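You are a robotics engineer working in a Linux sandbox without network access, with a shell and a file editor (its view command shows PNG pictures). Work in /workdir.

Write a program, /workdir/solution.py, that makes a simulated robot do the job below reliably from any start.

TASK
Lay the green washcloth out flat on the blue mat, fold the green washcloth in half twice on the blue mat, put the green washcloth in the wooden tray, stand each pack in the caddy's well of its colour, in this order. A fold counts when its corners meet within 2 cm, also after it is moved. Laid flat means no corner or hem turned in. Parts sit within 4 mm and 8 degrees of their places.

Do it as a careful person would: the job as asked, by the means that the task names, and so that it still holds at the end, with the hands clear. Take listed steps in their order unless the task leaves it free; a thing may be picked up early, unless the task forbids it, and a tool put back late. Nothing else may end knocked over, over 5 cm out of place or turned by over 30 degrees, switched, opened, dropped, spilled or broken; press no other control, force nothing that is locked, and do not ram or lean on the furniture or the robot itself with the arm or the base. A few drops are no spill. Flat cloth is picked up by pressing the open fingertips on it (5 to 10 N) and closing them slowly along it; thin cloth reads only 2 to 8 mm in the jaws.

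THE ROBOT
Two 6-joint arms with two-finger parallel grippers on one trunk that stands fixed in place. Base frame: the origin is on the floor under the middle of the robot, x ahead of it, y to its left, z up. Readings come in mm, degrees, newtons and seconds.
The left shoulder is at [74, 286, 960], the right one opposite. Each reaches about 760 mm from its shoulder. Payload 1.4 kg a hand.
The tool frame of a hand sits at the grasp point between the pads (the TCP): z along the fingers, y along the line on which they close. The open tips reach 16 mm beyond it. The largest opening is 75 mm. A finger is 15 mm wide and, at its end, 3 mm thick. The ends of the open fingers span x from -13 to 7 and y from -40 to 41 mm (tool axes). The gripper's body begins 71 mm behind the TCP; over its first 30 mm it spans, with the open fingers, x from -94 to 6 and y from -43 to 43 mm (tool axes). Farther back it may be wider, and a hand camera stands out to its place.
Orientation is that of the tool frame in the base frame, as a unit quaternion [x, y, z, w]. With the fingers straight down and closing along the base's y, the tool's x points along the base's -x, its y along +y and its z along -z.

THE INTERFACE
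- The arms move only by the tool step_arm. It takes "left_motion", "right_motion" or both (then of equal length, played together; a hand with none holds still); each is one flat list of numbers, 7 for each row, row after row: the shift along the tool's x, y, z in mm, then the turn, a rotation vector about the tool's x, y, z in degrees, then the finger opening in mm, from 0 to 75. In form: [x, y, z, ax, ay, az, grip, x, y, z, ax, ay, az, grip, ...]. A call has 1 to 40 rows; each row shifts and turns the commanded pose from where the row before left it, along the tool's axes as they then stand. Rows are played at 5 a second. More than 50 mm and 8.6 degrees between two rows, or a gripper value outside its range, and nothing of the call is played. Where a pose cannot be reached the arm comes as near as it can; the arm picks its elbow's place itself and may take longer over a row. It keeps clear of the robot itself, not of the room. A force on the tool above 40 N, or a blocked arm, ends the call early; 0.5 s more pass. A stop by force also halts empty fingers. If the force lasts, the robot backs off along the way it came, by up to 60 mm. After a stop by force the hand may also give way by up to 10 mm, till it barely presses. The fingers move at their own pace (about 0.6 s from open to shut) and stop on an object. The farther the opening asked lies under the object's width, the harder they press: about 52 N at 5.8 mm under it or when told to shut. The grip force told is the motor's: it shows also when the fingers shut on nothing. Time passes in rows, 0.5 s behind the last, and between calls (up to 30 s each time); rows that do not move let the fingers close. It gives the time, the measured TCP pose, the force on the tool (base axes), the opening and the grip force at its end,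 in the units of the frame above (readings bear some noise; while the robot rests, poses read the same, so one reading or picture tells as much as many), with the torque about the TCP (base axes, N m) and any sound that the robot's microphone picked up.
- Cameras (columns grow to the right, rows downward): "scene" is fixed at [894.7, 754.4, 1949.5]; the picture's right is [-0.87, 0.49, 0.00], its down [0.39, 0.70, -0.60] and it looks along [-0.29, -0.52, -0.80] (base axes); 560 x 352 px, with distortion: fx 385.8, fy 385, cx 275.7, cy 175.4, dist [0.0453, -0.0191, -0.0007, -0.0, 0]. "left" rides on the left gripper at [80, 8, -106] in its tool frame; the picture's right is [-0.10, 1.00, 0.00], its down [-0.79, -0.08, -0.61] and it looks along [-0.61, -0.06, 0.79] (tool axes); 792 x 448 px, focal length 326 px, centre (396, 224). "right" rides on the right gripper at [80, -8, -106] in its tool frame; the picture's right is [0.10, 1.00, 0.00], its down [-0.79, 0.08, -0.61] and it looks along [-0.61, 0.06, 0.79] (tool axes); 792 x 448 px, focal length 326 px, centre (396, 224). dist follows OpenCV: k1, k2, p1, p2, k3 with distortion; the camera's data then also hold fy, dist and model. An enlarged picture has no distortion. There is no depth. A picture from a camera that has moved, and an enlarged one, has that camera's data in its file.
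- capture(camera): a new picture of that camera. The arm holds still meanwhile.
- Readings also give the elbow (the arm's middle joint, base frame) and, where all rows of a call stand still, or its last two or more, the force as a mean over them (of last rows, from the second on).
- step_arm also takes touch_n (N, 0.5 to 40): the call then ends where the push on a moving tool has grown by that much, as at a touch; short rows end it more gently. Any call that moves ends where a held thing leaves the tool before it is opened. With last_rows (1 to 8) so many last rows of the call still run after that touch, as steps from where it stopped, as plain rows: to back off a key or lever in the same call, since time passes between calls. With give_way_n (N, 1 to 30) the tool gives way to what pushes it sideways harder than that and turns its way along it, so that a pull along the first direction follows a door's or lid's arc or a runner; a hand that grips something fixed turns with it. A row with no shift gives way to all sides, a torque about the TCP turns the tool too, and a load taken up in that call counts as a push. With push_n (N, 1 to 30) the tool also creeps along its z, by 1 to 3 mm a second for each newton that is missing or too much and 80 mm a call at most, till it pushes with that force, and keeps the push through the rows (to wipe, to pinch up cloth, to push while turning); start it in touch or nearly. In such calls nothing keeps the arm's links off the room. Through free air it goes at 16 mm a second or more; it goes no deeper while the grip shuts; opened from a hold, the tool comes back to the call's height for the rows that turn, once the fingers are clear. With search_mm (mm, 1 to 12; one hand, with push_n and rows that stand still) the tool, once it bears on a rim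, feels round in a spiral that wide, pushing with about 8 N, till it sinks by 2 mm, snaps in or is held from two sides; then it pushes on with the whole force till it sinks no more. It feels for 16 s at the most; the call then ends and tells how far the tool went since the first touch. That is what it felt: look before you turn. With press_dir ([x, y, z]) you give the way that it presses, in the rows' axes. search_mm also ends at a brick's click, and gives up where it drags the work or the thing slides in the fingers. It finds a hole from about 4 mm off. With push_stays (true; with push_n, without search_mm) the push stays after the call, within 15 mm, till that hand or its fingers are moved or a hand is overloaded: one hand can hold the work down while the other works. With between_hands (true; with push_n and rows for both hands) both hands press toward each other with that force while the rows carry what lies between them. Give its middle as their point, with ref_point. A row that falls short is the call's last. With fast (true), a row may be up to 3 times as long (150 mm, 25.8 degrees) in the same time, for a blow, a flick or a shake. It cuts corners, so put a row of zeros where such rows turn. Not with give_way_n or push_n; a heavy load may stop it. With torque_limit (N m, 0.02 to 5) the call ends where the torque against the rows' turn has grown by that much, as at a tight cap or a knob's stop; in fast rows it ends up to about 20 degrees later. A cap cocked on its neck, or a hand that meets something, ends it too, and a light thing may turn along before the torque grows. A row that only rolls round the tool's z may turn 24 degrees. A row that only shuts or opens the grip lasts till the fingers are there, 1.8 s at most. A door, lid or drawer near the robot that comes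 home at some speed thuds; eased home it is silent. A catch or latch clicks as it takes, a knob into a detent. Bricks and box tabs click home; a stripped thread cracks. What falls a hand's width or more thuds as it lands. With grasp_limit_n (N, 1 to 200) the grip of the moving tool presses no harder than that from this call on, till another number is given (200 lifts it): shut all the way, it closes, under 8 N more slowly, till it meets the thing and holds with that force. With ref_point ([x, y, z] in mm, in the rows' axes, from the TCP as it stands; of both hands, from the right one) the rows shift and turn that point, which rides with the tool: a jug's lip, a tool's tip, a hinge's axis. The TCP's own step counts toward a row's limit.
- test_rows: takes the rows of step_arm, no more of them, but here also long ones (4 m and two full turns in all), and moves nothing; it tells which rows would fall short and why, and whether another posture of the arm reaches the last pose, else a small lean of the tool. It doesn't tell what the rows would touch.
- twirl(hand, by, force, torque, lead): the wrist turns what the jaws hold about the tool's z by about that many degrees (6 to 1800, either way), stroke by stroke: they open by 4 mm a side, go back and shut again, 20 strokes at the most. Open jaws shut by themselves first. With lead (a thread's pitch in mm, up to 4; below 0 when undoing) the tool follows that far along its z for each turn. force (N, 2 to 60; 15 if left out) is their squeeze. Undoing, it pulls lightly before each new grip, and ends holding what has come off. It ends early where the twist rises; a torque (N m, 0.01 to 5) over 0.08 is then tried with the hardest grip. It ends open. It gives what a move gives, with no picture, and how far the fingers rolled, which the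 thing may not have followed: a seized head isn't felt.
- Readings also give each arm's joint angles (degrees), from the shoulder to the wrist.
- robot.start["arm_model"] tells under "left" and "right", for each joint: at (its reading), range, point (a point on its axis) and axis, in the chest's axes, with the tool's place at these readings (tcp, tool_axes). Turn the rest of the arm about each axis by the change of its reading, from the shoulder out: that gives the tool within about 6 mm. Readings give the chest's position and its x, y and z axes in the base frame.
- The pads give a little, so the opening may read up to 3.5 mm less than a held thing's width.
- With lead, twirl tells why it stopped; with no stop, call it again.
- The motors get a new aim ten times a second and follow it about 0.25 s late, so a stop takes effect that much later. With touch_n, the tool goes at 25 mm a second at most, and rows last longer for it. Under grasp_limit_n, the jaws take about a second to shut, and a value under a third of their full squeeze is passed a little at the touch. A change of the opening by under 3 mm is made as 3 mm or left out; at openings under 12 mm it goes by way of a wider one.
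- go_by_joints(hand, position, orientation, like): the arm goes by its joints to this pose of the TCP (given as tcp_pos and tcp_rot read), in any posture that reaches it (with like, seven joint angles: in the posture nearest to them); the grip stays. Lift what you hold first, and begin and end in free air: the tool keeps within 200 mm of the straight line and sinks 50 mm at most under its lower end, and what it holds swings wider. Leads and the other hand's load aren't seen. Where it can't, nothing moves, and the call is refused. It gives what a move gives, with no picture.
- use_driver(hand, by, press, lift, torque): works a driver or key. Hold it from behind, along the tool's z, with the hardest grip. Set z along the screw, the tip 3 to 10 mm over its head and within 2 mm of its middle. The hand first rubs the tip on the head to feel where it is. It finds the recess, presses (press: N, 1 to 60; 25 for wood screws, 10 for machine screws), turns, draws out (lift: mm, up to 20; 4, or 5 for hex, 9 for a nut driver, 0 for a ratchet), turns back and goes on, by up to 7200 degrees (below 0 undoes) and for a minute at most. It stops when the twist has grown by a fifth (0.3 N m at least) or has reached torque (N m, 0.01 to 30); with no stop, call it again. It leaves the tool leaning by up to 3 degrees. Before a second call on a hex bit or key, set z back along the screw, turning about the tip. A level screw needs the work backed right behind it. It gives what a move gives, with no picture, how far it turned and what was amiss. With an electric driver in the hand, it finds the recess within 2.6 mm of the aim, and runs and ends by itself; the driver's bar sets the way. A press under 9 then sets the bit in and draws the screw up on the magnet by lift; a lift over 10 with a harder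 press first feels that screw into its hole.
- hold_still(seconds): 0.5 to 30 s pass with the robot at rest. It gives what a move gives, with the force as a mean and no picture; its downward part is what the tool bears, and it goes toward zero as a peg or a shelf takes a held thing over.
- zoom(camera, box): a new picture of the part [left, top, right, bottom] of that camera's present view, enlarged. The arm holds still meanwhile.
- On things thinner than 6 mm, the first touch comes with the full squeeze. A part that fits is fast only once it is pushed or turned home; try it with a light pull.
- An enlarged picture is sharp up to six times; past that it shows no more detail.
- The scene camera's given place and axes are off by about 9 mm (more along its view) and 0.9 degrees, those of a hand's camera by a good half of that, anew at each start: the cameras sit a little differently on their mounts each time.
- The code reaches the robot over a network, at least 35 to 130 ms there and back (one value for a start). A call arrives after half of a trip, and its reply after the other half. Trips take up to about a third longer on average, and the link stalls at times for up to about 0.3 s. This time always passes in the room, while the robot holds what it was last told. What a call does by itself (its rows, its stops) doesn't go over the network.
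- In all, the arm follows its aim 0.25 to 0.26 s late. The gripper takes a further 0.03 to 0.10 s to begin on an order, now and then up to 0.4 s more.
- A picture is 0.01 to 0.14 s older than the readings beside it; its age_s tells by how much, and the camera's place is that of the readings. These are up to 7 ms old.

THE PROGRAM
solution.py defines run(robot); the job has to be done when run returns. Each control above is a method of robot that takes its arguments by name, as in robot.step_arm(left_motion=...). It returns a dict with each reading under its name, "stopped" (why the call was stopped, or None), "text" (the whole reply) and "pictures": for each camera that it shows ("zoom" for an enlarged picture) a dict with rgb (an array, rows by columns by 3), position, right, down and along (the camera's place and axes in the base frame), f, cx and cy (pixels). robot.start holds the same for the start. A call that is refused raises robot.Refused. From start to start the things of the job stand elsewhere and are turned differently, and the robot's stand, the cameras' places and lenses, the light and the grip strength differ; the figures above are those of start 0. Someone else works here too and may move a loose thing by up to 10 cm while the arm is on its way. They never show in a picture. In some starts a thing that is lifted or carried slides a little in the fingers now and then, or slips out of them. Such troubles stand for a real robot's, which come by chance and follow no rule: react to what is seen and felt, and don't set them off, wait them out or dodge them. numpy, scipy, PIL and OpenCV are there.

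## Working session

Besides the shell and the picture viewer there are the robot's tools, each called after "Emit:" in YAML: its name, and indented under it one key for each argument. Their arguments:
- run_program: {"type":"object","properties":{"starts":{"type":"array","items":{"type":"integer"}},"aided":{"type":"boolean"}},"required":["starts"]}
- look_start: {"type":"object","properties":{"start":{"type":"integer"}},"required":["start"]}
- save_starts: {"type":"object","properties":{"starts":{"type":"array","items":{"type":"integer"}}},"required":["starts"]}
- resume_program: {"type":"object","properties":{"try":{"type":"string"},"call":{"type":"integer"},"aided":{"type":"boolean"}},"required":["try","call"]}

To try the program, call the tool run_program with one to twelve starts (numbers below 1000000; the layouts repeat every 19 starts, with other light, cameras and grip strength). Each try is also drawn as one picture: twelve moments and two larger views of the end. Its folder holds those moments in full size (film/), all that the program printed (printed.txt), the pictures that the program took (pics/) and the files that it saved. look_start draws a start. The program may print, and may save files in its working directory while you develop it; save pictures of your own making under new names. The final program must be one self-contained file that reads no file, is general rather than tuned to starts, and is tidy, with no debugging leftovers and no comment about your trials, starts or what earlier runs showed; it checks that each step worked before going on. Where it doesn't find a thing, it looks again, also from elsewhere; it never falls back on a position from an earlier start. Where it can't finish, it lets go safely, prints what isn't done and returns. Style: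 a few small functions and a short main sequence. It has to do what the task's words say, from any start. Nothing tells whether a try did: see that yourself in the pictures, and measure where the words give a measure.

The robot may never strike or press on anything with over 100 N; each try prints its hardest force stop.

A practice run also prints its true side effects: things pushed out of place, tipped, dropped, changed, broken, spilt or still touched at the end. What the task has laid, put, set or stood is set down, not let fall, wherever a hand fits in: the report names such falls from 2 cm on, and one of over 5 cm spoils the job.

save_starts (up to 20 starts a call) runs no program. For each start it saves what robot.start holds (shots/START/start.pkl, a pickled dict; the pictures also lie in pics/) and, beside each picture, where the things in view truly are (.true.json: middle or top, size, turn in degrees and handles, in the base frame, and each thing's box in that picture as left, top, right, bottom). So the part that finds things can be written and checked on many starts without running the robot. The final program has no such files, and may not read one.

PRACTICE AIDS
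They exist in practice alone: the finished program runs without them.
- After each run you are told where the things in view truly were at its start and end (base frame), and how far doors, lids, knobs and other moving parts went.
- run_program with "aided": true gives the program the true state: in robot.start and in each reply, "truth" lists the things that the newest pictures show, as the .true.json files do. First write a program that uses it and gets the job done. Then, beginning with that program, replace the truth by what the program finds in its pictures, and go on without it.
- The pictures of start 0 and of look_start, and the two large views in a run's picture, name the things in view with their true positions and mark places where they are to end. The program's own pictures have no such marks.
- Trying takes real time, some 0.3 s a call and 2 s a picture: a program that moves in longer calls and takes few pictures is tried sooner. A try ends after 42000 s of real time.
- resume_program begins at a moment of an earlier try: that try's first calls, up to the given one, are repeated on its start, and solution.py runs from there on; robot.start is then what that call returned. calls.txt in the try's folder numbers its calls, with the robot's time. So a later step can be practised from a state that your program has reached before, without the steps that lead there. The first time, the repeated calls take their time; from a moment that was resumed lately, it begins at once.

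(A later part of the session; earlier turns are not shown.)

```bash
cd /workdir && ls && ls src dev runs && wc -l src/*.py dev/*.py
```

```text
__pycache__
dev
pics
runs
shots
solution.py
src
start0
dev:
base0.py
build.sh
calfit.pkl
calfit.py
calmod.py
cloth_exp.py
colstat.py
e1.py
e10.py
e11.py
e12.py
e13.py
e14.py
e2.py
e3.py
e4.py
e5.py
e6.py
e7.py
e8.py
e9.py
exp_common.py
fric.py
harness.py
kin.py
kin0.py
lib.py
m1.png
m2.png
mont.py
tipstat.py

runs:
002_start0
003_start1
003_start11
003_start16
003_start2
005_start16
006_start1
006_start16
007_start16
008_start16
009_start16
010_start16
011_start16
012_start16
013_start16
014_start16
015_start16
016_start16
017_start16
018_start16
019_start0
019_start1
019_start11
019_start12
019_start3
019_start6
019_start9

src:
a_core.py
b_calib.py
c_room.py
c_sight.py
d_pinch.py
  389 src/a_core.py
  175 src/b_calib.py
   88 src/c_room.py
   52 src/c_sight.py
   50 src/d_pinch.py
   62 dev/base0.py
   60 dev/calfit.py
   47 dev/calmod.py
   18 dev/cloth_exp.py
   15 dev/colstat.py
   32 dev/e1.py
   23 dev/e10.py
   43 dev/e11.py
   33 dev/e12.py
   16 dev/e13.py
   39 dev/e14.py
   18 dev/e2.py
   19 dev/e3.py
   16 dev/e4.py
   20 dev/e5.py
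   17 dev/e6.py
   36 dev/e7.py
   25 dev/e8.py
   18 dev/e9.py
    8 dev/exp_common.py
   27 dev/fric.py
   56 dev/harness.py
   53 dev/kin.py
   23 dev/kin0.py
   10 dev/lib.py
   14 dev/mont.py
   25 dev/tipstat.py
 1527 total
```

```bash
cd /workdir && cat src/a_core.py src/b_calib.py
```

```text
"""Flatten, fold and put away a washcloth, then stand six packs in the wells of their colour.

Lengths are in mm and angles in degrees. A pose is a pair (position, rotation matrix) in the base frame.
"""
import itertools

import cv2
import numpy as np
from scipy.ndimage import map_coordinates
from scipy.optimize import least_squares
from scipy.spatial.transform import Rotation

# ---------------------------------------------------------------- the robot and the things

JOINT_RANGE = np.array([[-148, 173], [-88, 118], [28, 175], [-88, 88], [2, 178], [-118, 118]], float)
UPPER_ARM, FOREARM, WRIST, HAND = 264.0, np.array([-60.0, 0, 245]), 74.0, np.array([44.0, 0, 166.3])
JOINT_LAG = np.array([0.26, 0.8, 0.7, 0.5, 0.4, 0.43])    # how far friction keeps a joint behind its aim
JOINT_PLAY = np.array([0.18, 0.04, 0.04, 0.0, 0.09, 0.04])
TIP = np.array([0.0, 0, 16])                              # the fingers' end, in the tool frame
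TABLE = 740.0
MAT_TOP, MAT_SIZE = TABLE + 1, np.array([416.0, 376.0])
UP = np.array([0, 0, 1.0])


class GiveUp(Exception):
    """A step could not be done."""


# ---------------------------------------------------------------- geometry

def turn(axis, degrees):
    c, s = np.cos(np.radians(degrees)), np.sin(np.radians(degrees))
    return np.array({'x': [[1, 0, 0], [0, c, -s], [0, s, c]],
                     'y': [[c, 0, s], [0, 1, 0], [-s, 0, c]],
                     'z': [[c, -s, 0], [s, c, 0], [0, 0, 1]]}[axis])


def facing(yaw, tilt=0.0):
    """The hand with level jaws, its fingers leaning by tilt from straight down toward the heading yaw."""
    return turn('z', yaw) @ turn('y', 180 - tilt)


def rotvec(matrix):
    return Rotation.from_matrix(matrix).as_rotvec(degrees=True)


def rotmat(vector):
    return Rotation.from_rotvec(vector, degrees=True).as_matrix()


def norm(v):
    return np.linalg.norm(v, axis=-1)


def unit(v):
    return v / (np.linalg.norm(v, axis=-1, keepdims=True) + 1e-12)


def heading(v):
    return np.degrees(np.arctan2(v[1], v[0]))


def toward(degrees):
    return np.array([np.cos(np.radians(degrees)), np.sin(np.radians(degrees))])


def wrap(degrees, period=360):
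    return (degrees + period / 2) % period - period / 2


def at(xy, z):
    return np.array([xy[0], xy[1], z], float)


def shifted(pose, shift):
    return pose[0] + shift, pose[1]


def between(a, b, part):
    return a[0] + (b[0] - a[0]) * part, a[1] @ rotmat(rotvec(a[1].T @ b[1]) * part)


def rows_between(a, b, shift, angle):
    return int(np.ceil(max(norm(b[0] - a[0]) / shift, norm(rotvec(a[1].T @ b[1])) / angle, 1) - 1e-6))


def within_range(q):
    return np.clip(q, JOINT_RANGE[:, 0] + 0.5, JOINT_RANGE[:, 1] - 0.5)


def rectangle(centre, size, yaw):
    corners = np.array([[-1, -1], [1, -1], [1, 1], [-1, 1]]) * np.asarray(size) / 2
    return np.asarray(centre)[:2] + corners @ turn('z', yaw)[:2, :2].T


# ---------------------------------------------------------------- one arm

class Arm:
    """An arm's kinematics, with the errors that lie between its readings and where it truly is."""

    def __init__(self, name):
        self.name, self.side = name, 1 if name == 'left' else -1
        self.base = np.array([60.0, 300.0 * self.side, 960.0])
        self.errors = np.zeros(15)      # joint zeros (6), base shift (3), camera shift (3), camera turn (3)
        self.way = np.zeros(6)          # the way that each joint last turned
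        along, right = unit(np.array([-0.6095, -0.0605 * self.side, 0.7905])), [-0.0975 * self.side, 0.9952, 0]
        down = unit(np.cross(along, right))
        self.mount = np.array([80.0, 8 * self.side, -106]), np.array([np.cross(down, along), down, along]).T
        self.sightings, self.fingers = [], []
        self.stopped = False
        self.joints = self.sent = self.aim = self.grip = self.width = self.force = None

    def links(self, q):
        """Shoulder, elbow and the two wrist points, then the tool's pose."""
        R = turn('z', -self.side * q[0])
        points = [self.base + R[:, 0] * 20]
        for angle, link in zip(q[1:4], (UP * UPPER_ARM, FOREARM, UP * WRIST)):
            R = R @ turn('y', angle)
            points.append(points[-1] + R @ link)
        R = R @ turn('x', -self.side * (q[4] - 90)) @ turn('z', -self.side * q[5])
        return points, (points[-1] + R @ HAND, R)

    def forward(self, q):
        return self.links(q)[1]

    def inverse(self, pose):
        wrist = pose[0] - pose[1] @ HAND - self.base
        azimuth = heading(wrist)
        R = turn('z', -azimuth) @ pose[1]
        pitch = heading([R[2, 2], R[0, 2]]) % 360
        R = turn('y', -pitch) @ R
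        swing = heading([R[2, 2], -R[1, 2]])
        roll = heading((turn('x', -swing) @ R)[:, 0])
        span = np.array([wrist[2], norm(wrist[:2]) - 20]) - WRIST * toward(pitch)
        fore = norm(FOREARM)
        cosine = (span @ span - UPPER_ARM ** 2 - fore ** 2) / (2 * UPPER_ARM * fore)
        bend = np.degrees(np.arccos(np.clip(cosine, -1, 1)))
        shoulder = heading(span) - heading([UPPER_ARM, 0] + fore * toward(bend))
        elbow = bend + heading([FOREARM[2], -FOREARM[0]])
        return np.array([-self.side * azimuth, shoulder, elbow, pitch - shoulder - elbow,
                         90 - self.side * swing, -self.side * roll])

    def sag(self, q):
        """How far the weight of the hand bends the elbow and the wrist."""
        points, (p, R) = self.links(q)
        out = toward(-self.side * q[0])
        hand = (p + R @ [-35, 0, -90])[:2] @ out
        elbow, wrist = points[1][:2] @ out, points[2][:2] @ out
        return np.array([0, 0, 0.002 * (hand - elbow) + 0.0025 * (wrist - elbow), 0.003 * (hand - wrist), 0, 0])

    def true_pose(self, q, way, errors):
        return shifted(self.forward(q + errors[:6] + self.sag(q) - JOINT_PLAY * way), errors[6:9])

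    def camera_mount(self, errors):
        return self.mount[0] + errors[9:12], rotmat(errors[12:15]) @ self.mount[1]

    def camera_pose(self, pose, errors=None):
        place, axes = self.camera_mount(self.errors if errors is None else errors)
        return pose[0] + pose[1] @ place, pose[1] @ axes

    def readings_for(self, pose):
        q = self.inverse(shifted(pose, -self.errors[6:9]))
        return q - self.errors[:6] - self.sag(q)

    def reaches(self, pose, margin=3.0):
        q = self.readings_for(pose)
        return bool(np.all((q > JOINT_RANGE[:, 0] + margin) & (q < JOINT_RANGE[:, 1] - margin)))

    def leaned(self, pose):
        """The pose, leaned outward about the fingertips by as little as brings it within reach."""
        tip = pose[0] + pose[1] @ TIP
        axis = at(toward(self.bearing(tip) - 90), 0)
        for angle in np.arange(0, 70, 0.5):
            R = rotmat(axis * angle) @ pose[1]
            if self.reaches((tip - R @ TIP, R), 2):
                return tip - R @ TIP, R
        raise GiveUp(f'a place is out of the {self.name} hand\'s reach')

    def bearing(self, point):
        return heading(np.asarray(point)[:2] - self.base[:2])

    @property
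    def pose(self):
        return self.true_pose(self.joints, self.way, self.errors)

    @property
    def tip(self):
        p, R = self.pose
        return p + R @ TIP

    def read(self, reply):
        read = np.array(reply[self.name + '_tcp_pos']), Rotation.from_quat(reply[self.name + '_tcp_rot']).as_matrix()
        told = np.delete(np.array(reply[self.name + '_joint angles'], float), 2)
        self.joints = least_squares(lambda q: np.r_[self.forward(q)[0] - read[0], (q - told) * 2], told).x
        self.width, self.force = reply[self.name + '_gripper_width'], np.array(reply[self.name + '_force'])

    def forget_command(self):
        self.sent, self.aim = self.joints.copy(), self.pose

    def row_to(self, q):
        (p0, R0), (p1, R1) = self.forward(self.sent), self.forward(q)
        self.sent = q
        return [*(R0.T @ (p1 - p0)), *rotvec(R0.T @ R1), self.grip]


# ---------------------------------------------------------------- pictures

class View:
    """A picture together with the pose of its camera."""

    def __init__(self, picture, pose=None):
        self.rgb = np.ascontiguousarray(picture['rgb'])
        self.hsv = cv2.cvtColor(cv2.GaussianBlur(self.rgb, (0, 0), 0.8), cv2.COLOR_RGB2HSV)
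        self.focal = np.array([picture['f'], picture.get('fy', picture['f'])])
        self.centre = np.array([picture['cx'], picture['cy']]) - 0.5
        self.place, self.axes = pose or (np.array(picture['position']),
                                         np.array([picture['right'], picture['down'], picture['along']]).T)

    def rays(self, pixels):
        """Directions in the camera's own axes."""
        flat = (np.asarray(pixels, float) - self.centre) / self.focal
        return np.concatenate([flat, np.ones(flat.shape[:-1] + (1,))], -1)

    def on_level(self, pixels, z):
        rays = self.rays(pixels) @ self.axes.T
        return self.place + rays * ((z - self.place[2]) / np.minimum(rays[..., 2:], -1e-3))

    def pixels(self, points):
        local = (np.asarray(points, float) - self.place) @ self.axes
        return local[..., :2] / np.maximum(local[..., 2:], 1e-3) * self.focal + self.centre

    def inside(self, pixels, margin=0):
        return np.all((pixels >= margin) & (pixels <= np.array(self.rgb.shape[1::-1]) - 1 - margin), -1)

    def coloured(self, hue, spread, saturation, value=35):
        off = np.abs(wrap(self.hsv[..., 0].astype(float) - hue, 180))
        return (off <= spread) & (self.hsv[..., 1] >= saturation) & (self.hsv[..., 2] >= value)


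def sample(image, pixels):
    return map_coordinates(image.astype(np.float32), [pixels[..., 1], pixels[..., 0]], order=1, mode='nearest')


def morph(mask, operation, size):
    disc = cv2.getStructuringElement(cv2.MORPH_ELLIPSE, (size, size))
    return cv2.morphologyEx(mask.astype(np.uint8), operation, disc) > 0


def outlines(mask, least_area):
    """The outer contours of a mask's blobs, the largest first."""
    found, _ = cv2.findContours(mask.astype(np.uint8), cv2.RETR_EXTERNAL, cv2.CHAIN_APPROX_NONE)
    return [c[:, 0].astype(float) for c in sorted(found, key=cv2.contourArea, reverse=True)
            if cv2.contourArea(c) >= least_area]


def sharpen_outline(outline, image, reach=4.0):
    """Move each point of an outline to where the image falls most steeply outward; also gives the normals."""
    along = unit(np.roll(outline, -4, 0) - np.roll(outline, 4, 0))
    normals = np.c_[-along[:, 1], along[:, 0]]
    steps = np.arange(-reach, reach + 0.1, 0.25)
    fall = -np.gradient(sample(image, outline[:, None] + normals[:, None] * steps[:, None]), axis=1)
    weight = np.clip(fall - 0.5 * fall.max(1, keepdims=True), 0, None) + 1e-9
    return outline + normals * ((weight @ steps) / weight.sum(1))[:, None], normals


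# ---------------------------------------------------------------- moving

class Rig:
    """Both arms, moved in true poses."""

    def __init__(self, robot):
        self.robot = robot
        self.left, self.right = self.arms = Arm('left'), Arm('right')
        for arm in self.arms:
            arm.read(robot.start)
            arm.forget_command()
            arm.grip = min(75.0, arm.width)
        self.mat = None     # x, y and yaw

    def other(self, arm):
        return self.right if arm is self.left else self.left

    def play(self, rows, **options):
        """Play rows; tells whether all of them ran as given."""
        for first in range(0, len(next(iter(rows.values()))), 40):
            motions = {arm.name + '_motion': [float(x) for row in part[first:first + 40] for x in row]
                       for arm, part in rows.items()}
            self.reply = self.robot.step_arm(**motions, **options)
            for arm in self.arms:
                arm.read(self.reply)
            astray = [arm for arm in rows if first + 40 >= len(rows[arm])
                      and np.abs(arm.sent - arm.joints).max() > 6 and not options]
            if self.reply['stopped'] or 'short' in self.reply['text'] or astray:
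                for arm in rows:
                    arm.forget_command()
                    arm.stopped = True
                return False
        return True

    def follow(self, paths, rest=0, **options):
        """Play one row for each set of joint readings, aiming ahead of each joint by its friction."""
        goals = {}
        for arm, path in paths.items():
            goals[arm], last = [], arm.readings_for(arm.aim)
            for q in map(within_range, path):
                arm.way = np.clip(arm.way + (q - last) / 0.1, -1, 1)
                goals[arm].append(within_range(q + (JOINT_LAG + JOINT_PLAY) * arm.way))
                last = q
            goals[arm] += ([goals[arm][-1]] + [within_range(last + JOINT_PLAY * arm.way)] * rest)[:rest]
            arm.aim = arm.true_pose(last, 0, arm.errors)
        rows = {arm: [] for arm in paths}
        for step in zip(*goals.values()):
            parts = max(rows_between(arm.forward(arm.sent), arm.forward(q), 46, 8) for arm, q in zip(goals, step))
            for arm, q in zip(goals, step):
                rows[arm] += [arm.row_to(q) for q in np.linspace(arm.sent, q, parts + (parts > 1) + 1)[1:]]
        return self.play(rows, **options)

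    def move(self, routes, step=25.0, rest=0, **options):
        """Take hands along straight lines through their lists of poses, in step with each other."""
        paths = {arm: [] for arm in routes}
        last = {arm: arm.aim for arm in routes}
        for poses in zip(*routes.values()):
            goal = dict(zip(routes, poses))
            count = max(rows_between(last[arm], goal[arm], step, 5.5) for arm in routes)
            for arm in routes:
                paths[arm] += [arm.readings_for(arm.leaned(between(last[arm], goal[arm], (k + 1) / count)))
                               for k in range(count)]
            last = goal
        return self.follow(paths, rest, **options)

    def swing(self, goals, step=36.0, rest=2):
        """Take hands to poses by turning their joints evenly."""
        for arm in goals:
            self.renew_command(arm)
        ends = {arm: (arm.readings_for(arm.aim), arm.readings_for(arm.leaned(pose))) for arm, pose in goals.items()}
        count = 1
        for arm, (a, b) in ends.items():
            poses = [arm.forward(q) for q in np.linspace(a, b, 11)]
            for (p0, R0), (p1, R1) in zip(poses, poses[1:]):
                count = max(count, 10 * norm(p1 - p0) / step, 10 * norm(rotvec(R0.T @ R1)) / 5.5)
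        count = int(np.ceil(count))
        return self.follow({arm: np.linspace(a, b, count + 1)[1:] for arm, (a, b) in ends.items()}, rest)

    def renew_command(self, arm):
        """After a stop the robot's own commanded pose is unknown: set it anew."""
        if arm.stopped:
            p, R = arm.forward(arm.sent)
            try:
                arm.read(self.robot.go_by_joints(hand=arm.name, position=p.tolist(),
                                                 orientation=Rotation.from_matrix(R).as_quat().tolist()))
                arm.stopped = False
            except self.robot.Refused:
                pass

    def settle(self, arms, within=1.5, tries=4):
        """Nudge the joints until the fingertips are where they were aimed."""
        for _ in range(tries):
            off = [arm for arm in arms if norm(arm.tip - arm.aim[0] - arm.aim[1] @ TIP) > within]
            if not off:
                return True
            rows = {}
            for arm in off:
                miss = arm.readings_for(arm.aim) + JOINT_PLAY * arm.way - arm.joints
                push = np.clip(miss / 0.15, -1, 1) ** 3
                arm.way = np.where(np.abs(push) > 0.5, np.sign(miss), arm.way)
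                goal = arm.readings_for(arm.aim) + JOINT_PLAY * arm.way
                rows[arm] = [arm.row_to(q) for q in [goal + 0.9 * JOINT_LAG * push] * 2 + [goal]]
            self.play(rows)
        return False

    def set_grip(self, arms, width, rows=1, **options):
        """Bring the jaws to an opening, evenly over so many rows."""
        steps = {arm: np.linspace(arm.grip, width, rows + 1)[1:] for arm in arms}
        for arm in arms:
            arm.grip = width
        sway = 0.6 * (-1) ** np.arange(rows + rows % 2)     # rows that do not move would each wait for the fingers
        return self.play({arm: [[x, 0, 0, 0, 0, 0, w] for x, w in zip([*sway, 0], [*steps[arm], width, width])]
                          for arm in arms}, **options)

    def look(self, arm, box=None):
        if box is None:
            picture = self.robot.capture(camera=arm.name)['pictures'][arm.name]
        else:
            picture = self.robot.zoom(camera=arm.name, box=[int(x) for x in box])['pictures']['zoom']
        view = View(picture, arm.camera_pose(arm.pose))
        view.arm, view.joints, view.way, view.width = arm, arm.joints.copy(), arm.way.copy(), arm.width
        return view


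# ---------------------------------------------------------------- calibration on the mat

TIP_CORNER = np.array([6.5, 1.2, 14.0])     # the fingertip's corner that the camera sees; y is from the pad
ERROR_SPREAD = np.array([0.4, 0.4, 0.4, 3, 3, 3, 10, 7, 8, 4, 4, 5, 0.5, 0.5, 0.5])


def is_mat(view):
    return view.coloured(105, 8, 112, 45)


def is_wood(view):
    red, _, blue = cv2.split(cv2.GaussianBlur(view.rgb, (0, 0), 1.0).astype(float))
    return (red > 0.86 * blue) & (red > 55) & (view.hsv[..., 1] < 80)


def level_grid(low, high, step, z):
    xs, ys = np.arange(low[0], high[0], step), np.arange(low[1], high[1], step)
    return np.stack([*np.meshgrid(xs, ys, indexing='ij'), np.full((len(xs), len(ys)), z)], -1)


def seen_on(view, mask, points):
    pixels = view.pixels(points)
    return (sample(mask, pixels) > 0.5) & view.inside(pixels)


def rough_mat(views):
    """Where a rectangle of the mat's size covers most blue and least wood; None if too little blue shows."""
    grid = level_grid((0, -700), (1100, 700), 8.0, MAT_TOP)
    blue = sum(seen_on(v, is_mat(v), grid).astype(np.float32) for v in views)
    wood = sum(seen_on(v, is_wood(v), grid).astype(np.float32) for v in views)
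    score = cv2.blur(blue - wood, tuple(int(n) for n in MAT_SIZE[::-1] / 8), borderType=cv2.BORDER_CONSTANT)
    best = np.unravel_index(score.argmax(), score.shape)
    return np.array([*grid[best][:2], 0.0]) if score[best] > 0.3 else None


def mat_corners(mat):
    return np.c_[rectangle(mat, MAT_SIZE, mat[2]), np.full(4, MAT_TOP)]


def edge_gaps(rays, camera, corners):
    """The angle (as a tangent) by which each ray misses each side of a polygon."""
    normals = np.cross(corners - camera[0], np.roll(corners, -1, 0) - camera[0]) @ camera[1]
    return rays @ (normals / norm(normals[:, :2])[:, None]).T


def mat_edges(view, mat):
    """The mat's sides in a picture, each as (side, the rays through its two visible ends)."""
    smooth = cv2.GaussianBlur(view.rgb.astype(np.float32), (0, 0), 0.8)
    wood, found = is_wood(view), [np.zeros((0, 2))]
    for outline in outlines(morph(morph(is_mat(view), cv2.MORPH_CLOSE, 9), cv2.MORPH_OPEN, 5), 1500):
        points, normals = sharpen_outline(outline, smooth[..., 2] - smooth[..., 0])
        found.append(points[view.inside(points, 5) & (sample(wood, points + 4 * normals) > 0.5)][::3])
    rays, corners = view.rays(np.concatenate(found)), mat_corners(mat)
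    if len(rays) < 40:
        return []

    def gaps(x):
        return edge_gaps(rays, (view.place + x[:3], rotmat(x[3:]) @ view.axes), corners) * view.focal[0]

    x = np.zeros(6)
    for scale in (20, 5, 1.5, 0.5):
        x = least_squares(lambda x: np.r_[np.abs(gaps(x)).min(1), x / [30, 30, 30, 6, 6, 6] * scale], x,
                          loss='cauchy', f_scale=scale).x
    near = np.abs(gaps(x)) < 1.2
    if near.any(1).mean() < 0.7:
        return []
    edges = []
    for side in np.nonzero(near.sum(0) >= 15)[0]:
        points = rays[near[:, side]]
        along = np.linalg.svd(points - points.mean(0), full_matrices=False)[2][0]
        ends = np.percentile((points - points.mean(0)) @ along, [8, 92])
        edges.append((side, points.mean(0) + np.outer(ends, along)))
    return edges


def finger_corners(view):
    """The rays to both open fingertips, seen against the mat; None where the mat is not behind them."""
    smooth = cv2.GaussianBlur(view.rgb.astype(np.float32), (0, 0), 1.5)
    blueness, tips = smooth[..., 2] - smooth[..., 0], []
    for part in np.array_split(np.arange(blueness.shape[1]), 2):
        dark = morph(blueness[:, part] < 0.55 * np.median(blueness[:len(smooth) // 2, part]), cv2.MORPH_OPEN, 3)
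        fingers = [c for c in outlines(dark, 3000) if c[:, 1].max() >= len(dark) - 2]
        if not fingers or fingers[0][:, 1].min() < 10:
            return None
        top = fingers[0][fingers[0][:, 1] <= fingers[0][:, 1].min() + 3]
        tips.append([top[:, 0].mean() + part[0], top[:, 1].min() - 0.5])
    rays = view.rays(tips)
    return rays if 0.46 < rays[1, 0] - rays[0, 0] < 0.62 and abs(abs(rays[1, 1] - rays[0, 1]) - 0.04) < 0.02 else None


def parked(arm):
    return np.array([300.0, 380.0 * arm.side, 1000.0]), facing(0, 15)


def pose_to_see(arm, point, yaw, height, tilt=0.0, ahead=30.0):
    """A pose at a height, near the asked tilt, whose camera sees the point so far ahead of the fingers' line."""
    for lean in np.arange(tilt, 46, 5.0):
        R = facing(yaw, lean)
        lens = R @ arm.mount[0]
        back = (height + lens[2] - point[2]) * np.tan(np.radians(min(lean + ahead, 55)))
        p = at(point[:2] - toward(yaw) * back - lens[:2], height)
        p[0] += max(0, 215 - p[0] - lens[0], 250 - p[0])
        if arm.reaches((p, R), 5):
            return p, R
    return None


def fit_errors(rig):
    """Fit the mat's place and both arms' errors to all the edges and fingertips that were seen."""
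    def misses(x):
        corners, out = mat_corners(x[:3]), [x[3:] / np.tile(ERROR_SPREAD, 2)]
        errors = dict(zip((arm.name for arm in rig.arms), x[3:].reshape(2, -1)))
        for arm in rig.arms:
            e = errors[arm.name]
            for joints, way, edges in arm.sightings:
                camera = arm.camera_pose(arm.true_pose(joints, way, e), e)
                out += [edge_gaps(ends, camera, corners)[:, side] / 0.0018 for side, ends in edges]
            place, axes = arm.camera_mount(e)
            for width, rays in arm.fingers:
                tips = (np.array([TIP_CORNER * [1, s, 1] + [0, s * width / 2, 0] for s in (-1, 1)]) - place) @ axes
                out.append((tips / tips[:, 2:] - rays)[:, :2].ravel() / 0.0015)
        return np.concatenate(out)

    fit = least_squares(misses, np.r_[rig.mat, rig.left.errors, rig.right.errors], loss='soft_l1')
    rig.mat, rig.left.errors, rig.right.errors = fit.x[:3], fit.x[3:18], fit.x[18:]
    for arm in rig.arms:
        arm.aim = arm.true_pose(arm.sent, arm.way, arm.errors)
    return np.sqrt(np.mean(fit.fun ** 2))


def sight_mat(rig, arm):
    view = rig.look(arm)
    edges = mat_edges(view, rig.mat)
    if len(edges) >= 2:
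        arm.sightings.append((view.joints, view.way, edges))
    return view


def find_mat(rig):
    views = [View(picture) for picture in rig.robot.start['pictures'].values()]
    rig.swing({arm: parked(arm) for arm in rig.arms})
    for yaw in (45, 20, 70):
        rig.mat = rough_mat(views)
        if rig.mat is not None:
            return
        rig.swing({arm: (parked(arm)[0], facing(-yaw * arm.side, 15)) for arm in rig.arms})
        views += [rig.look(arm) for arm in rig.arms]
    raise GiveUp('the blue mat was not found')


def calibrate(rig):
    """Show the mat to each hand's camera from several postures, and learn where the hands truly are."""
    find_mat(rig)
    for arm in rig.arms:
        middle = at(rig.mat, MAT_TOP)
        rig.set_grip([arm], 0)
        for swing, height, tilt in ((-50, 960, 5), (-25, 900, -15), (0, 1000, 20), (30, 900, 15), (70, 950, 0), (20, 890, -10)):
            pose = pose_to_see(arm, middle, arm.bearing(middle) + swing * arm.side, height, tilt)
            if pose and rig.swing({arm: pose}):
                sight_mat(rig, arm)
        arm.grip = 75.0
        for height, yaw in ((830, -20), (800, 0), (800, -40)):
            rig.swing({arm: pose_to_see(arm, middle - [40, 0, 0], yaw * arm.side, height, -10, 33)})
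            sight_mat(rig, arm)
            rays = finger_corners(rig.look(arm, (270, 140, 530, 287)))
            if rays is not None:
                arm.fingers.append((arm.width, rays))
                break
        rig.swing({arm: pose_to_see(arm, middle, -20 * arm.side, 930, 5)}, rest=0)
        rig.swing({arm: parked(arm)})
        if len(arm.sightings) < 3:
            raise GiveUp('the mat\'s edges were not seen')
        fit_errors(rig)
```

```bash
cd /workdir && cat src/c_room.py src/c_sight.py src/d_pinch.py dev/harness.py dev/lib.py dev/build.sh
```

```text
# ---------------------------------------------------------------- keeping clear

class Block:
    """An upright box with rounded edges that stands on the table; a cylinder has no size, only a radius."""

    def __init__(self, centre, top, size=(0, 0), yaw=0.0, radius=0.0):
        self.centre, self.top, self.radius = np.array(centre[:2], float), top, radius
        self.size, self.yaw = np.array(size, float), yaw

    def distance(self, points):
        out = np.abs((points[..., :2] - self.centre) @ turn('z', self.yaw)[:2, :2]) - self.size / 2
        side = norm(np.maximum(out, 0)) + np.minimum(out.max(-1), 0) - self.radius
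        above = points[..., 2] - self.top
        return np.where((side > 0) & (above > 0), np.hypot(side, above), np.maximum(side, above))


TRUNK = [Block((-338, 0), 855, (1000, 1200)), Block((60, 300), 1010, radius=48), Block((60, -300), 1010, radius=48)]


def box_points(xs, ys, zs, step=14):
    axes = [np.linspace(a, b, int(np.ceil(abs(b - a) / step)) + 1) for a, b in (xs, ys, zs)]
    return np.array(list(itertools.product(*axes)))


def hand_shape(width, shapes={}):
    """Points of the fingers and of the rest of the hand, in the tool frame."""
    half = int(np.ceil(width / 2))
    if half not in shapes:
        finger = np.concatenate([box_points((back, 7), (half, half + thick), (z, z), 9) for z, back, thick in
                                 ((16, -7, 3), (5, -12, 4), (-8, -17, 7), (-22, -23, 11), (-36, -32, 15), (-50, -42, 19))])
        wide = max(45, half + 24)
        body = np.concatenate([box_points((-94, 7), (-wide, wide), (-62, -62)), box_points((-94, 7), (-wide, wide), (-90, -90), 25),
                               box_points((-78, -10), (-34, 34), (-200, -115), 34), box_points((-10, 76), (0, 0), (-122, -122)),
                               box_points((72, 102), (-22, 22), (-130, -98), 16)])
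        shapes[half] = np.concatenate([finger, finger * [1, -1, 1]]), body
    return shapes[half]


def hand_points(pose, width):
    return [pose[0] + part @ pose[1].T for part in hand_shape(width)]


def clearance(pose, width, blocks):
    """The least distance from a hand to the blocks, and from all but its fingers to the table."""
    fingers, body = hand_points(pose, width)
    points = np.concatenate([fingers, body])
    return min([body[:, 2].min() - TABLE] + [b.distance(points).min() + 8 for b in TRUNK] + [b.distance(points).min() for b in blocks])


def hands_apart(a, b, width):
    first, second = (np.concatenate(hand_points(pose, width))[::2] for pose in (a, b))
    return np.sqrt(((first[:, None] - second) ** 2).sum(-1).min())


def tip_pose(point, z, R):
    """The pose that has the fingertips over a point, their lowest corner at the height z."""
    return at(point, z + 6.5 * abs(R[2, 0])) - R @ TIP, R


def leaning(arm, point, heights, yaw, least=0, most=80):
    """The most upright hand of this heading that reaches the point at all the heights; None if none does."""
    away = 1 if abs(wrap(yaw - arm.bearing(point))) <= 90 else -1
    for tilt in range(least, most + 1, 3):
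        R = facing(yaw, away * tilt)
        if all(arm.reaches(tip_pose(point, z, R)) for z in heights):
            return R
    return None


def tilt_of(R):
    return np.degrees(np.arccos(np.clip(-R[2, 2], -1, 1)))


def yaw_of(R):
    return heading(R[:, 1]) - 90


def hand_poses(arm, point, heights, yaw, blocks, width, slack=60, period=360):
    """Hand orientations that work at a point, as (cost, R): the nearer the heading and the more upright, the cheaper."""
    found = []
    for flip, off in itertools.product(range(0, 360, period), range(-slack, slack + 1, 15)):
        R = leaning(arm, point, heights, yaw + flip + off)
        if R is not None and all(clearance(tip_pose(point, z, R), width, blocks) > 9 for z in heights):
            roll = abs(wrap(yaw_of(R) - arm.bearing(point)))
            found.append((abs(off) + 0.6 * tilt_of(R) + 0.3 * max(0, roll - 60), R))
    return sorted(found, key=lambda item: item[0])


# ---------------------------------------------------------------- looking at the table

def hidden_by_hand(view):
    """The pixels that the camera's own hand may cover."""
    mask = np.zeros(view.rgb.shape[:2], np.uint8)
    if hasattr(view, 'arm'):
        place, axes = view.arm.camera_mount(view.arm.errors)
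        fingers, body = hand_shape(view.width)
        for part in (*np.split(fingers, 2), body[body[:, 2] > -95]):
            local = (part - place) @ axes
            pixels = local[:, :2] / local[:, 2:] * view.focal + view.centre
            cv2.fillConvexPoly(mask, cv2.convexHull(pixels.astype(np.int32)), 1)
    return morph(mask, cv2.MORPH_DILATE, 13)


def votes(views, is_thing, grid):
    """For each point, how many pictures show the thing there and how many show the point at all."""
    shown = [seen_on(view, ~hidden_by_hand(view), grid) for view in views]
    return sum(s & seen_on(view, is_thing(view), grid) for s, view in zip(shown, views)) + 0, sum(shown) + 0


def viewpoint(arm, point, yaw, distance=470.0):
    """A steep view of a point from a heading, with the point clear of the fingers; None if out of reach."""
    for tilt in range(0, 36, 5):
        R = facing(yaw, tilt)
        pose = point - facing(yaw, tilt + 22)[:, 2] * distance - R @ arm.mount[0], R
        if arm.reaches(pose, 5) and pose[0][0] > 190 and clearance(pose, 0, []) > 30:
            return pose
    return None


def viewpoints(arm, point, count, distance=470.0):
    """Views of a point from headings that lie far apart."""
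    found = [viewpoint(arm, point, arm.bearing(point) + off, distance) for off in range(-90, 91, 15)]
    found = [pose for pose in found if pose and arm.side * pose[0][1] > -60]
    steepest = min([tilt_of(R) for _, R in found], default=0)
    found = [pose for pose in found if tilt_of(pose[1]) < steepest + 11]
    picks = np.linspace(0, len(found) - 1, count) if count > 1 else [(len(found) - 1) / 2]
    return [found[k] for k in np.unique(np.round(picks).astype(int))] if found else []


def survey(rig, arm, point, count=2, distance=470.0):
    views, arm.grip = [], 0.0
    poses = viewpoints(arm, point, count, distance)
    if poses and norm(poses[-1][0] - arm.aim[0]) < norm(poses[0][0] - arm.aim[0]):
        poses.reverse()
    for pose in poses:
        rig.swing({arm: pose})
        views.append(rig.look(arm))
    return views


# ---------------------------------------------------------------- handling the cloth

CLOTH = 250.0
PINCH_WIDTH = 50.0
HOVER = 815.0


def cloth_blocks(rig):
    """What the hands keep clear of while they work on the cloth: the packs' side of the table."""
    return [Block(rig.mat[:2] + turn('z', rig.mat[2])[:2, :2] @ [0, -485], 855, (1500, 600), rig.mat[2])]


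def holds(arm):
    return arm.grip == 0 and arm.width > 0.9


def press_depth(arm, point):
    """How far below the table to aim for a press of about 7 N: the arm is softer the farther out it is."""
    return np.clip(7.0 * (norm(point[:2] - arm.base[:2]) / 330) ** 1.6 - 2, 2, 9)


def hover(rig, spots, width=PINCH_WIDTH, height=HOVER):
    for arm in spots:
        arm.grip = width
    return rig.swing({arm: tip_pose(p, height, R) for arm, (p, R) in spots.items()})


def pinch(rig, spots):
    """Press the open fingertips on the cloth, close them slowly and ease off; tells whether all hands hold."""
    rig.move({arm: [tip_pose(p, TABLE + 22, R)] for arm, (p, R) in spots.items()}, 20, rest=2)
    rig.settle(spots, 2.5, 1)
    rig.move({arm: [tip_pose(p, MAT_TOP - press_depth(arm, p), R)] for arm, (p, R) in spots.items()}, 7)
    rig.set_grip(spots, 0, rows=12)
    rig.move({arm: [tip_pose(p, TABLE + 14, R)] for arm, (p, R) in spots.items()}, 8)
    return all(holds(arm) for arm in spots)


def let_go(rig, arms, width=30.0, height=HOVER):
    rig.set_grip(arms, width, rows=3)
    rig.move({arm: [shifted(arm.aim, UP * 25), shifted(arm.aim, UP * max(30, height - arm.tip[2]))] for arm in arms}, 15)


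def carry_pose(rig, arm, point, z, yaw):
    """A pose that holds the fingertips at a point, with the heading as near as can be."""
    options = hand_poses(arm, point, [z], yaw, cloth_blocks(rig), 0, 120)
    if not options:
        raise GiveUp('a place on the mat is out of reach')
    return tip_pose(point, z, options[0][1])


# ---------------------------------------------------------------- dev harness
import pickle, time, traceback
np.set_printoptions(suppress=True, linewidth=220, precision=1)
_LOG = open('log.txt', 'w')
def log(*a):
    print(*a, file=_LOG, flush=True)
class Spy:
    def __init__(s, robot, n=0):
        s.r, s.n, s.start, s.Refused, s.truth, s.t0, s.clock, s.pics = robot, n, robot.start, robot.Refused, {}, time.time(), 0, []
        s.note(robot.start)
    def note(s, rep):
        for t in rep.get('truth') or []: s.truth[t['name']] = t
        s.clock = rep.get('clock', s.clock)
    def __getattr__(s, name):
        f = getattr(s.r, name)
        def g(**k):
            s.n += 1; t = time.time(); rep = f(**k); s.note(rep)
            o = {a: b for a, b in k.items() if 'motion' not in a}
            hs = [a[:-7] for a in k if 'motion' in a]
            extra = [l for l in rep['text'].split('\n') if not l.startswith(('left_', 'right_', 'chest', 'clock', 'left joints allow', 'right joints allow', 'taken')) and 'times; it has' not in l]
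            log(f'  #{s.n} t={s.clock} rt={time.time()-t:.1f} {name}', len(k[hs[0]+'_motion'])//7 if hs else '', o or '',
                *([f"{h[0]}:{rep[h+'_tcp_pos']} F{rep[h+'_force']} w{rep[h+'_gripper_width']}" for h in hs] if name == 'step_arm' else []), *extra)
            return rep
        return g
def _plain(o):
    return {k: v for k, v in o.__dict__.items() if k not in ('robot', 'left', 'right', 'arms', 'reply')}
def save(rig, tag, **more):
    pickle.dump(dict(rig=_plain(rig), arms=[a.__dict__ for a in rig.arms], n=rig.robot.n, truth=rig.robot.truth, more=more), open(f'ck_{tag}.pkl', 'wb'))
    log('CHECKPOINT', tag, rig.robot.n)
def load(robot, path):
    d = pickle.load(open(path, 'rb')); rig = Rig.__new__(Rig); rig.__dict__.update(d['rig'])
    rig.robot = Spy(robot, d['n']); rig.robot.truth = d['truth']
    rig.left, rig.right = rig.arms = Arm('left'), Arm('right')
    for a, s in zip(rig.arms, d['arms']): a.__dict__.update(s)
    return rig, d['more']
def dump_view(v):
    return dict(rgb=v.rgb, focal=v.focal, centre=v.centre, place=v.place, axes=v.axes, arm=getattr(getattr(v, 'arm', None), 'name', None),
                joints=getattr(v, 'joints', None), way=getattr(v, 'way', None), width=getattr(v, 'width', None))
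def scene_zoom(rig, point, radius, name=None):
    s = pickle.load(open(rig.start_file, 'rb'))['pictures']['scene'] if hasattr(rig, 'start_file') else rig.scene
    v = View(s); c = v.pixels(np.array(point, float)); r = radius * s['f'] / norm(np.array(point) - v.place)
    box = [int(max(0, c[0]-1.6*r)), int(max(0, c[1]-r)), int(min(560, c[0]+1.6*r)), int(min(352, c[1]+r))]
    p = rig.robot.zoom(camera='scene', box=box)['pictures']['zoom']
    if name: cv2.imwrite(f'z_{name}.png', p['rgb'][..., ::-1])
    return p
def start(robot):
    rig = Rig(Spy(robot)); rig.scene = robot.start['pictures']['scene']
    return rig
def tip_pose(p, z, R):
    return at(p, z + 6.5 * abs(R[2, 0])) - R @ TIP, R
def tilt_for(a, p, zs, yaw, least=0):
    for t in range(least, 90, 2):
        if all(a.reaches(tip_pose(p, z, facing(yaw, t))) for z in zs): return facing(yaw, t)
def cloth_truth(rig, tag=''):
    rig.robot.capture(camera='scene'); t = rig.robot.truth['green washcloth']
    log('CLOTH', tag, t['own_corners'], t['lies_open'], t['top_z']); return np.array(t['own_corners'])
import json,glob,pickle,os,sys
exec(''.join(open(f).read() for f in sorted(glob.glob('/workdir/src/[a-y]_*.py'))))
sys.path.insert(0,'/workdir/dev')
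from mont import mont
np.set_printoptions(suppress=True,linewidth=220,precision=1)
def pic(path):
    d=json.load(open(path[:-4]+'.json')); d['rgb']=cv2.imread(path)[...,::-1].copy(); return d
def undump(d,arms=None):
    v=View(dict(rgb=d['rgb'],f=d['focal'][0],cx=d['centre'][0]+.5,cy=d['centre'][1]+.5),(d['place'],d['axes']))
    v.joints,v.way,v.width=d['joints'],d['way'],d['width']; v.arm=arms[d['arm']] if arms else Arm(d['arm'] or 'left'); return v
#!/bin/bash
# usage: dev/build.sh experiment.py  -> solution.py
cd /workdir; cat $(ls src/[a-y]_*.py) dev/harness.py "$1" > solution.py; python3 -m py_compile solution.py && echo built
```

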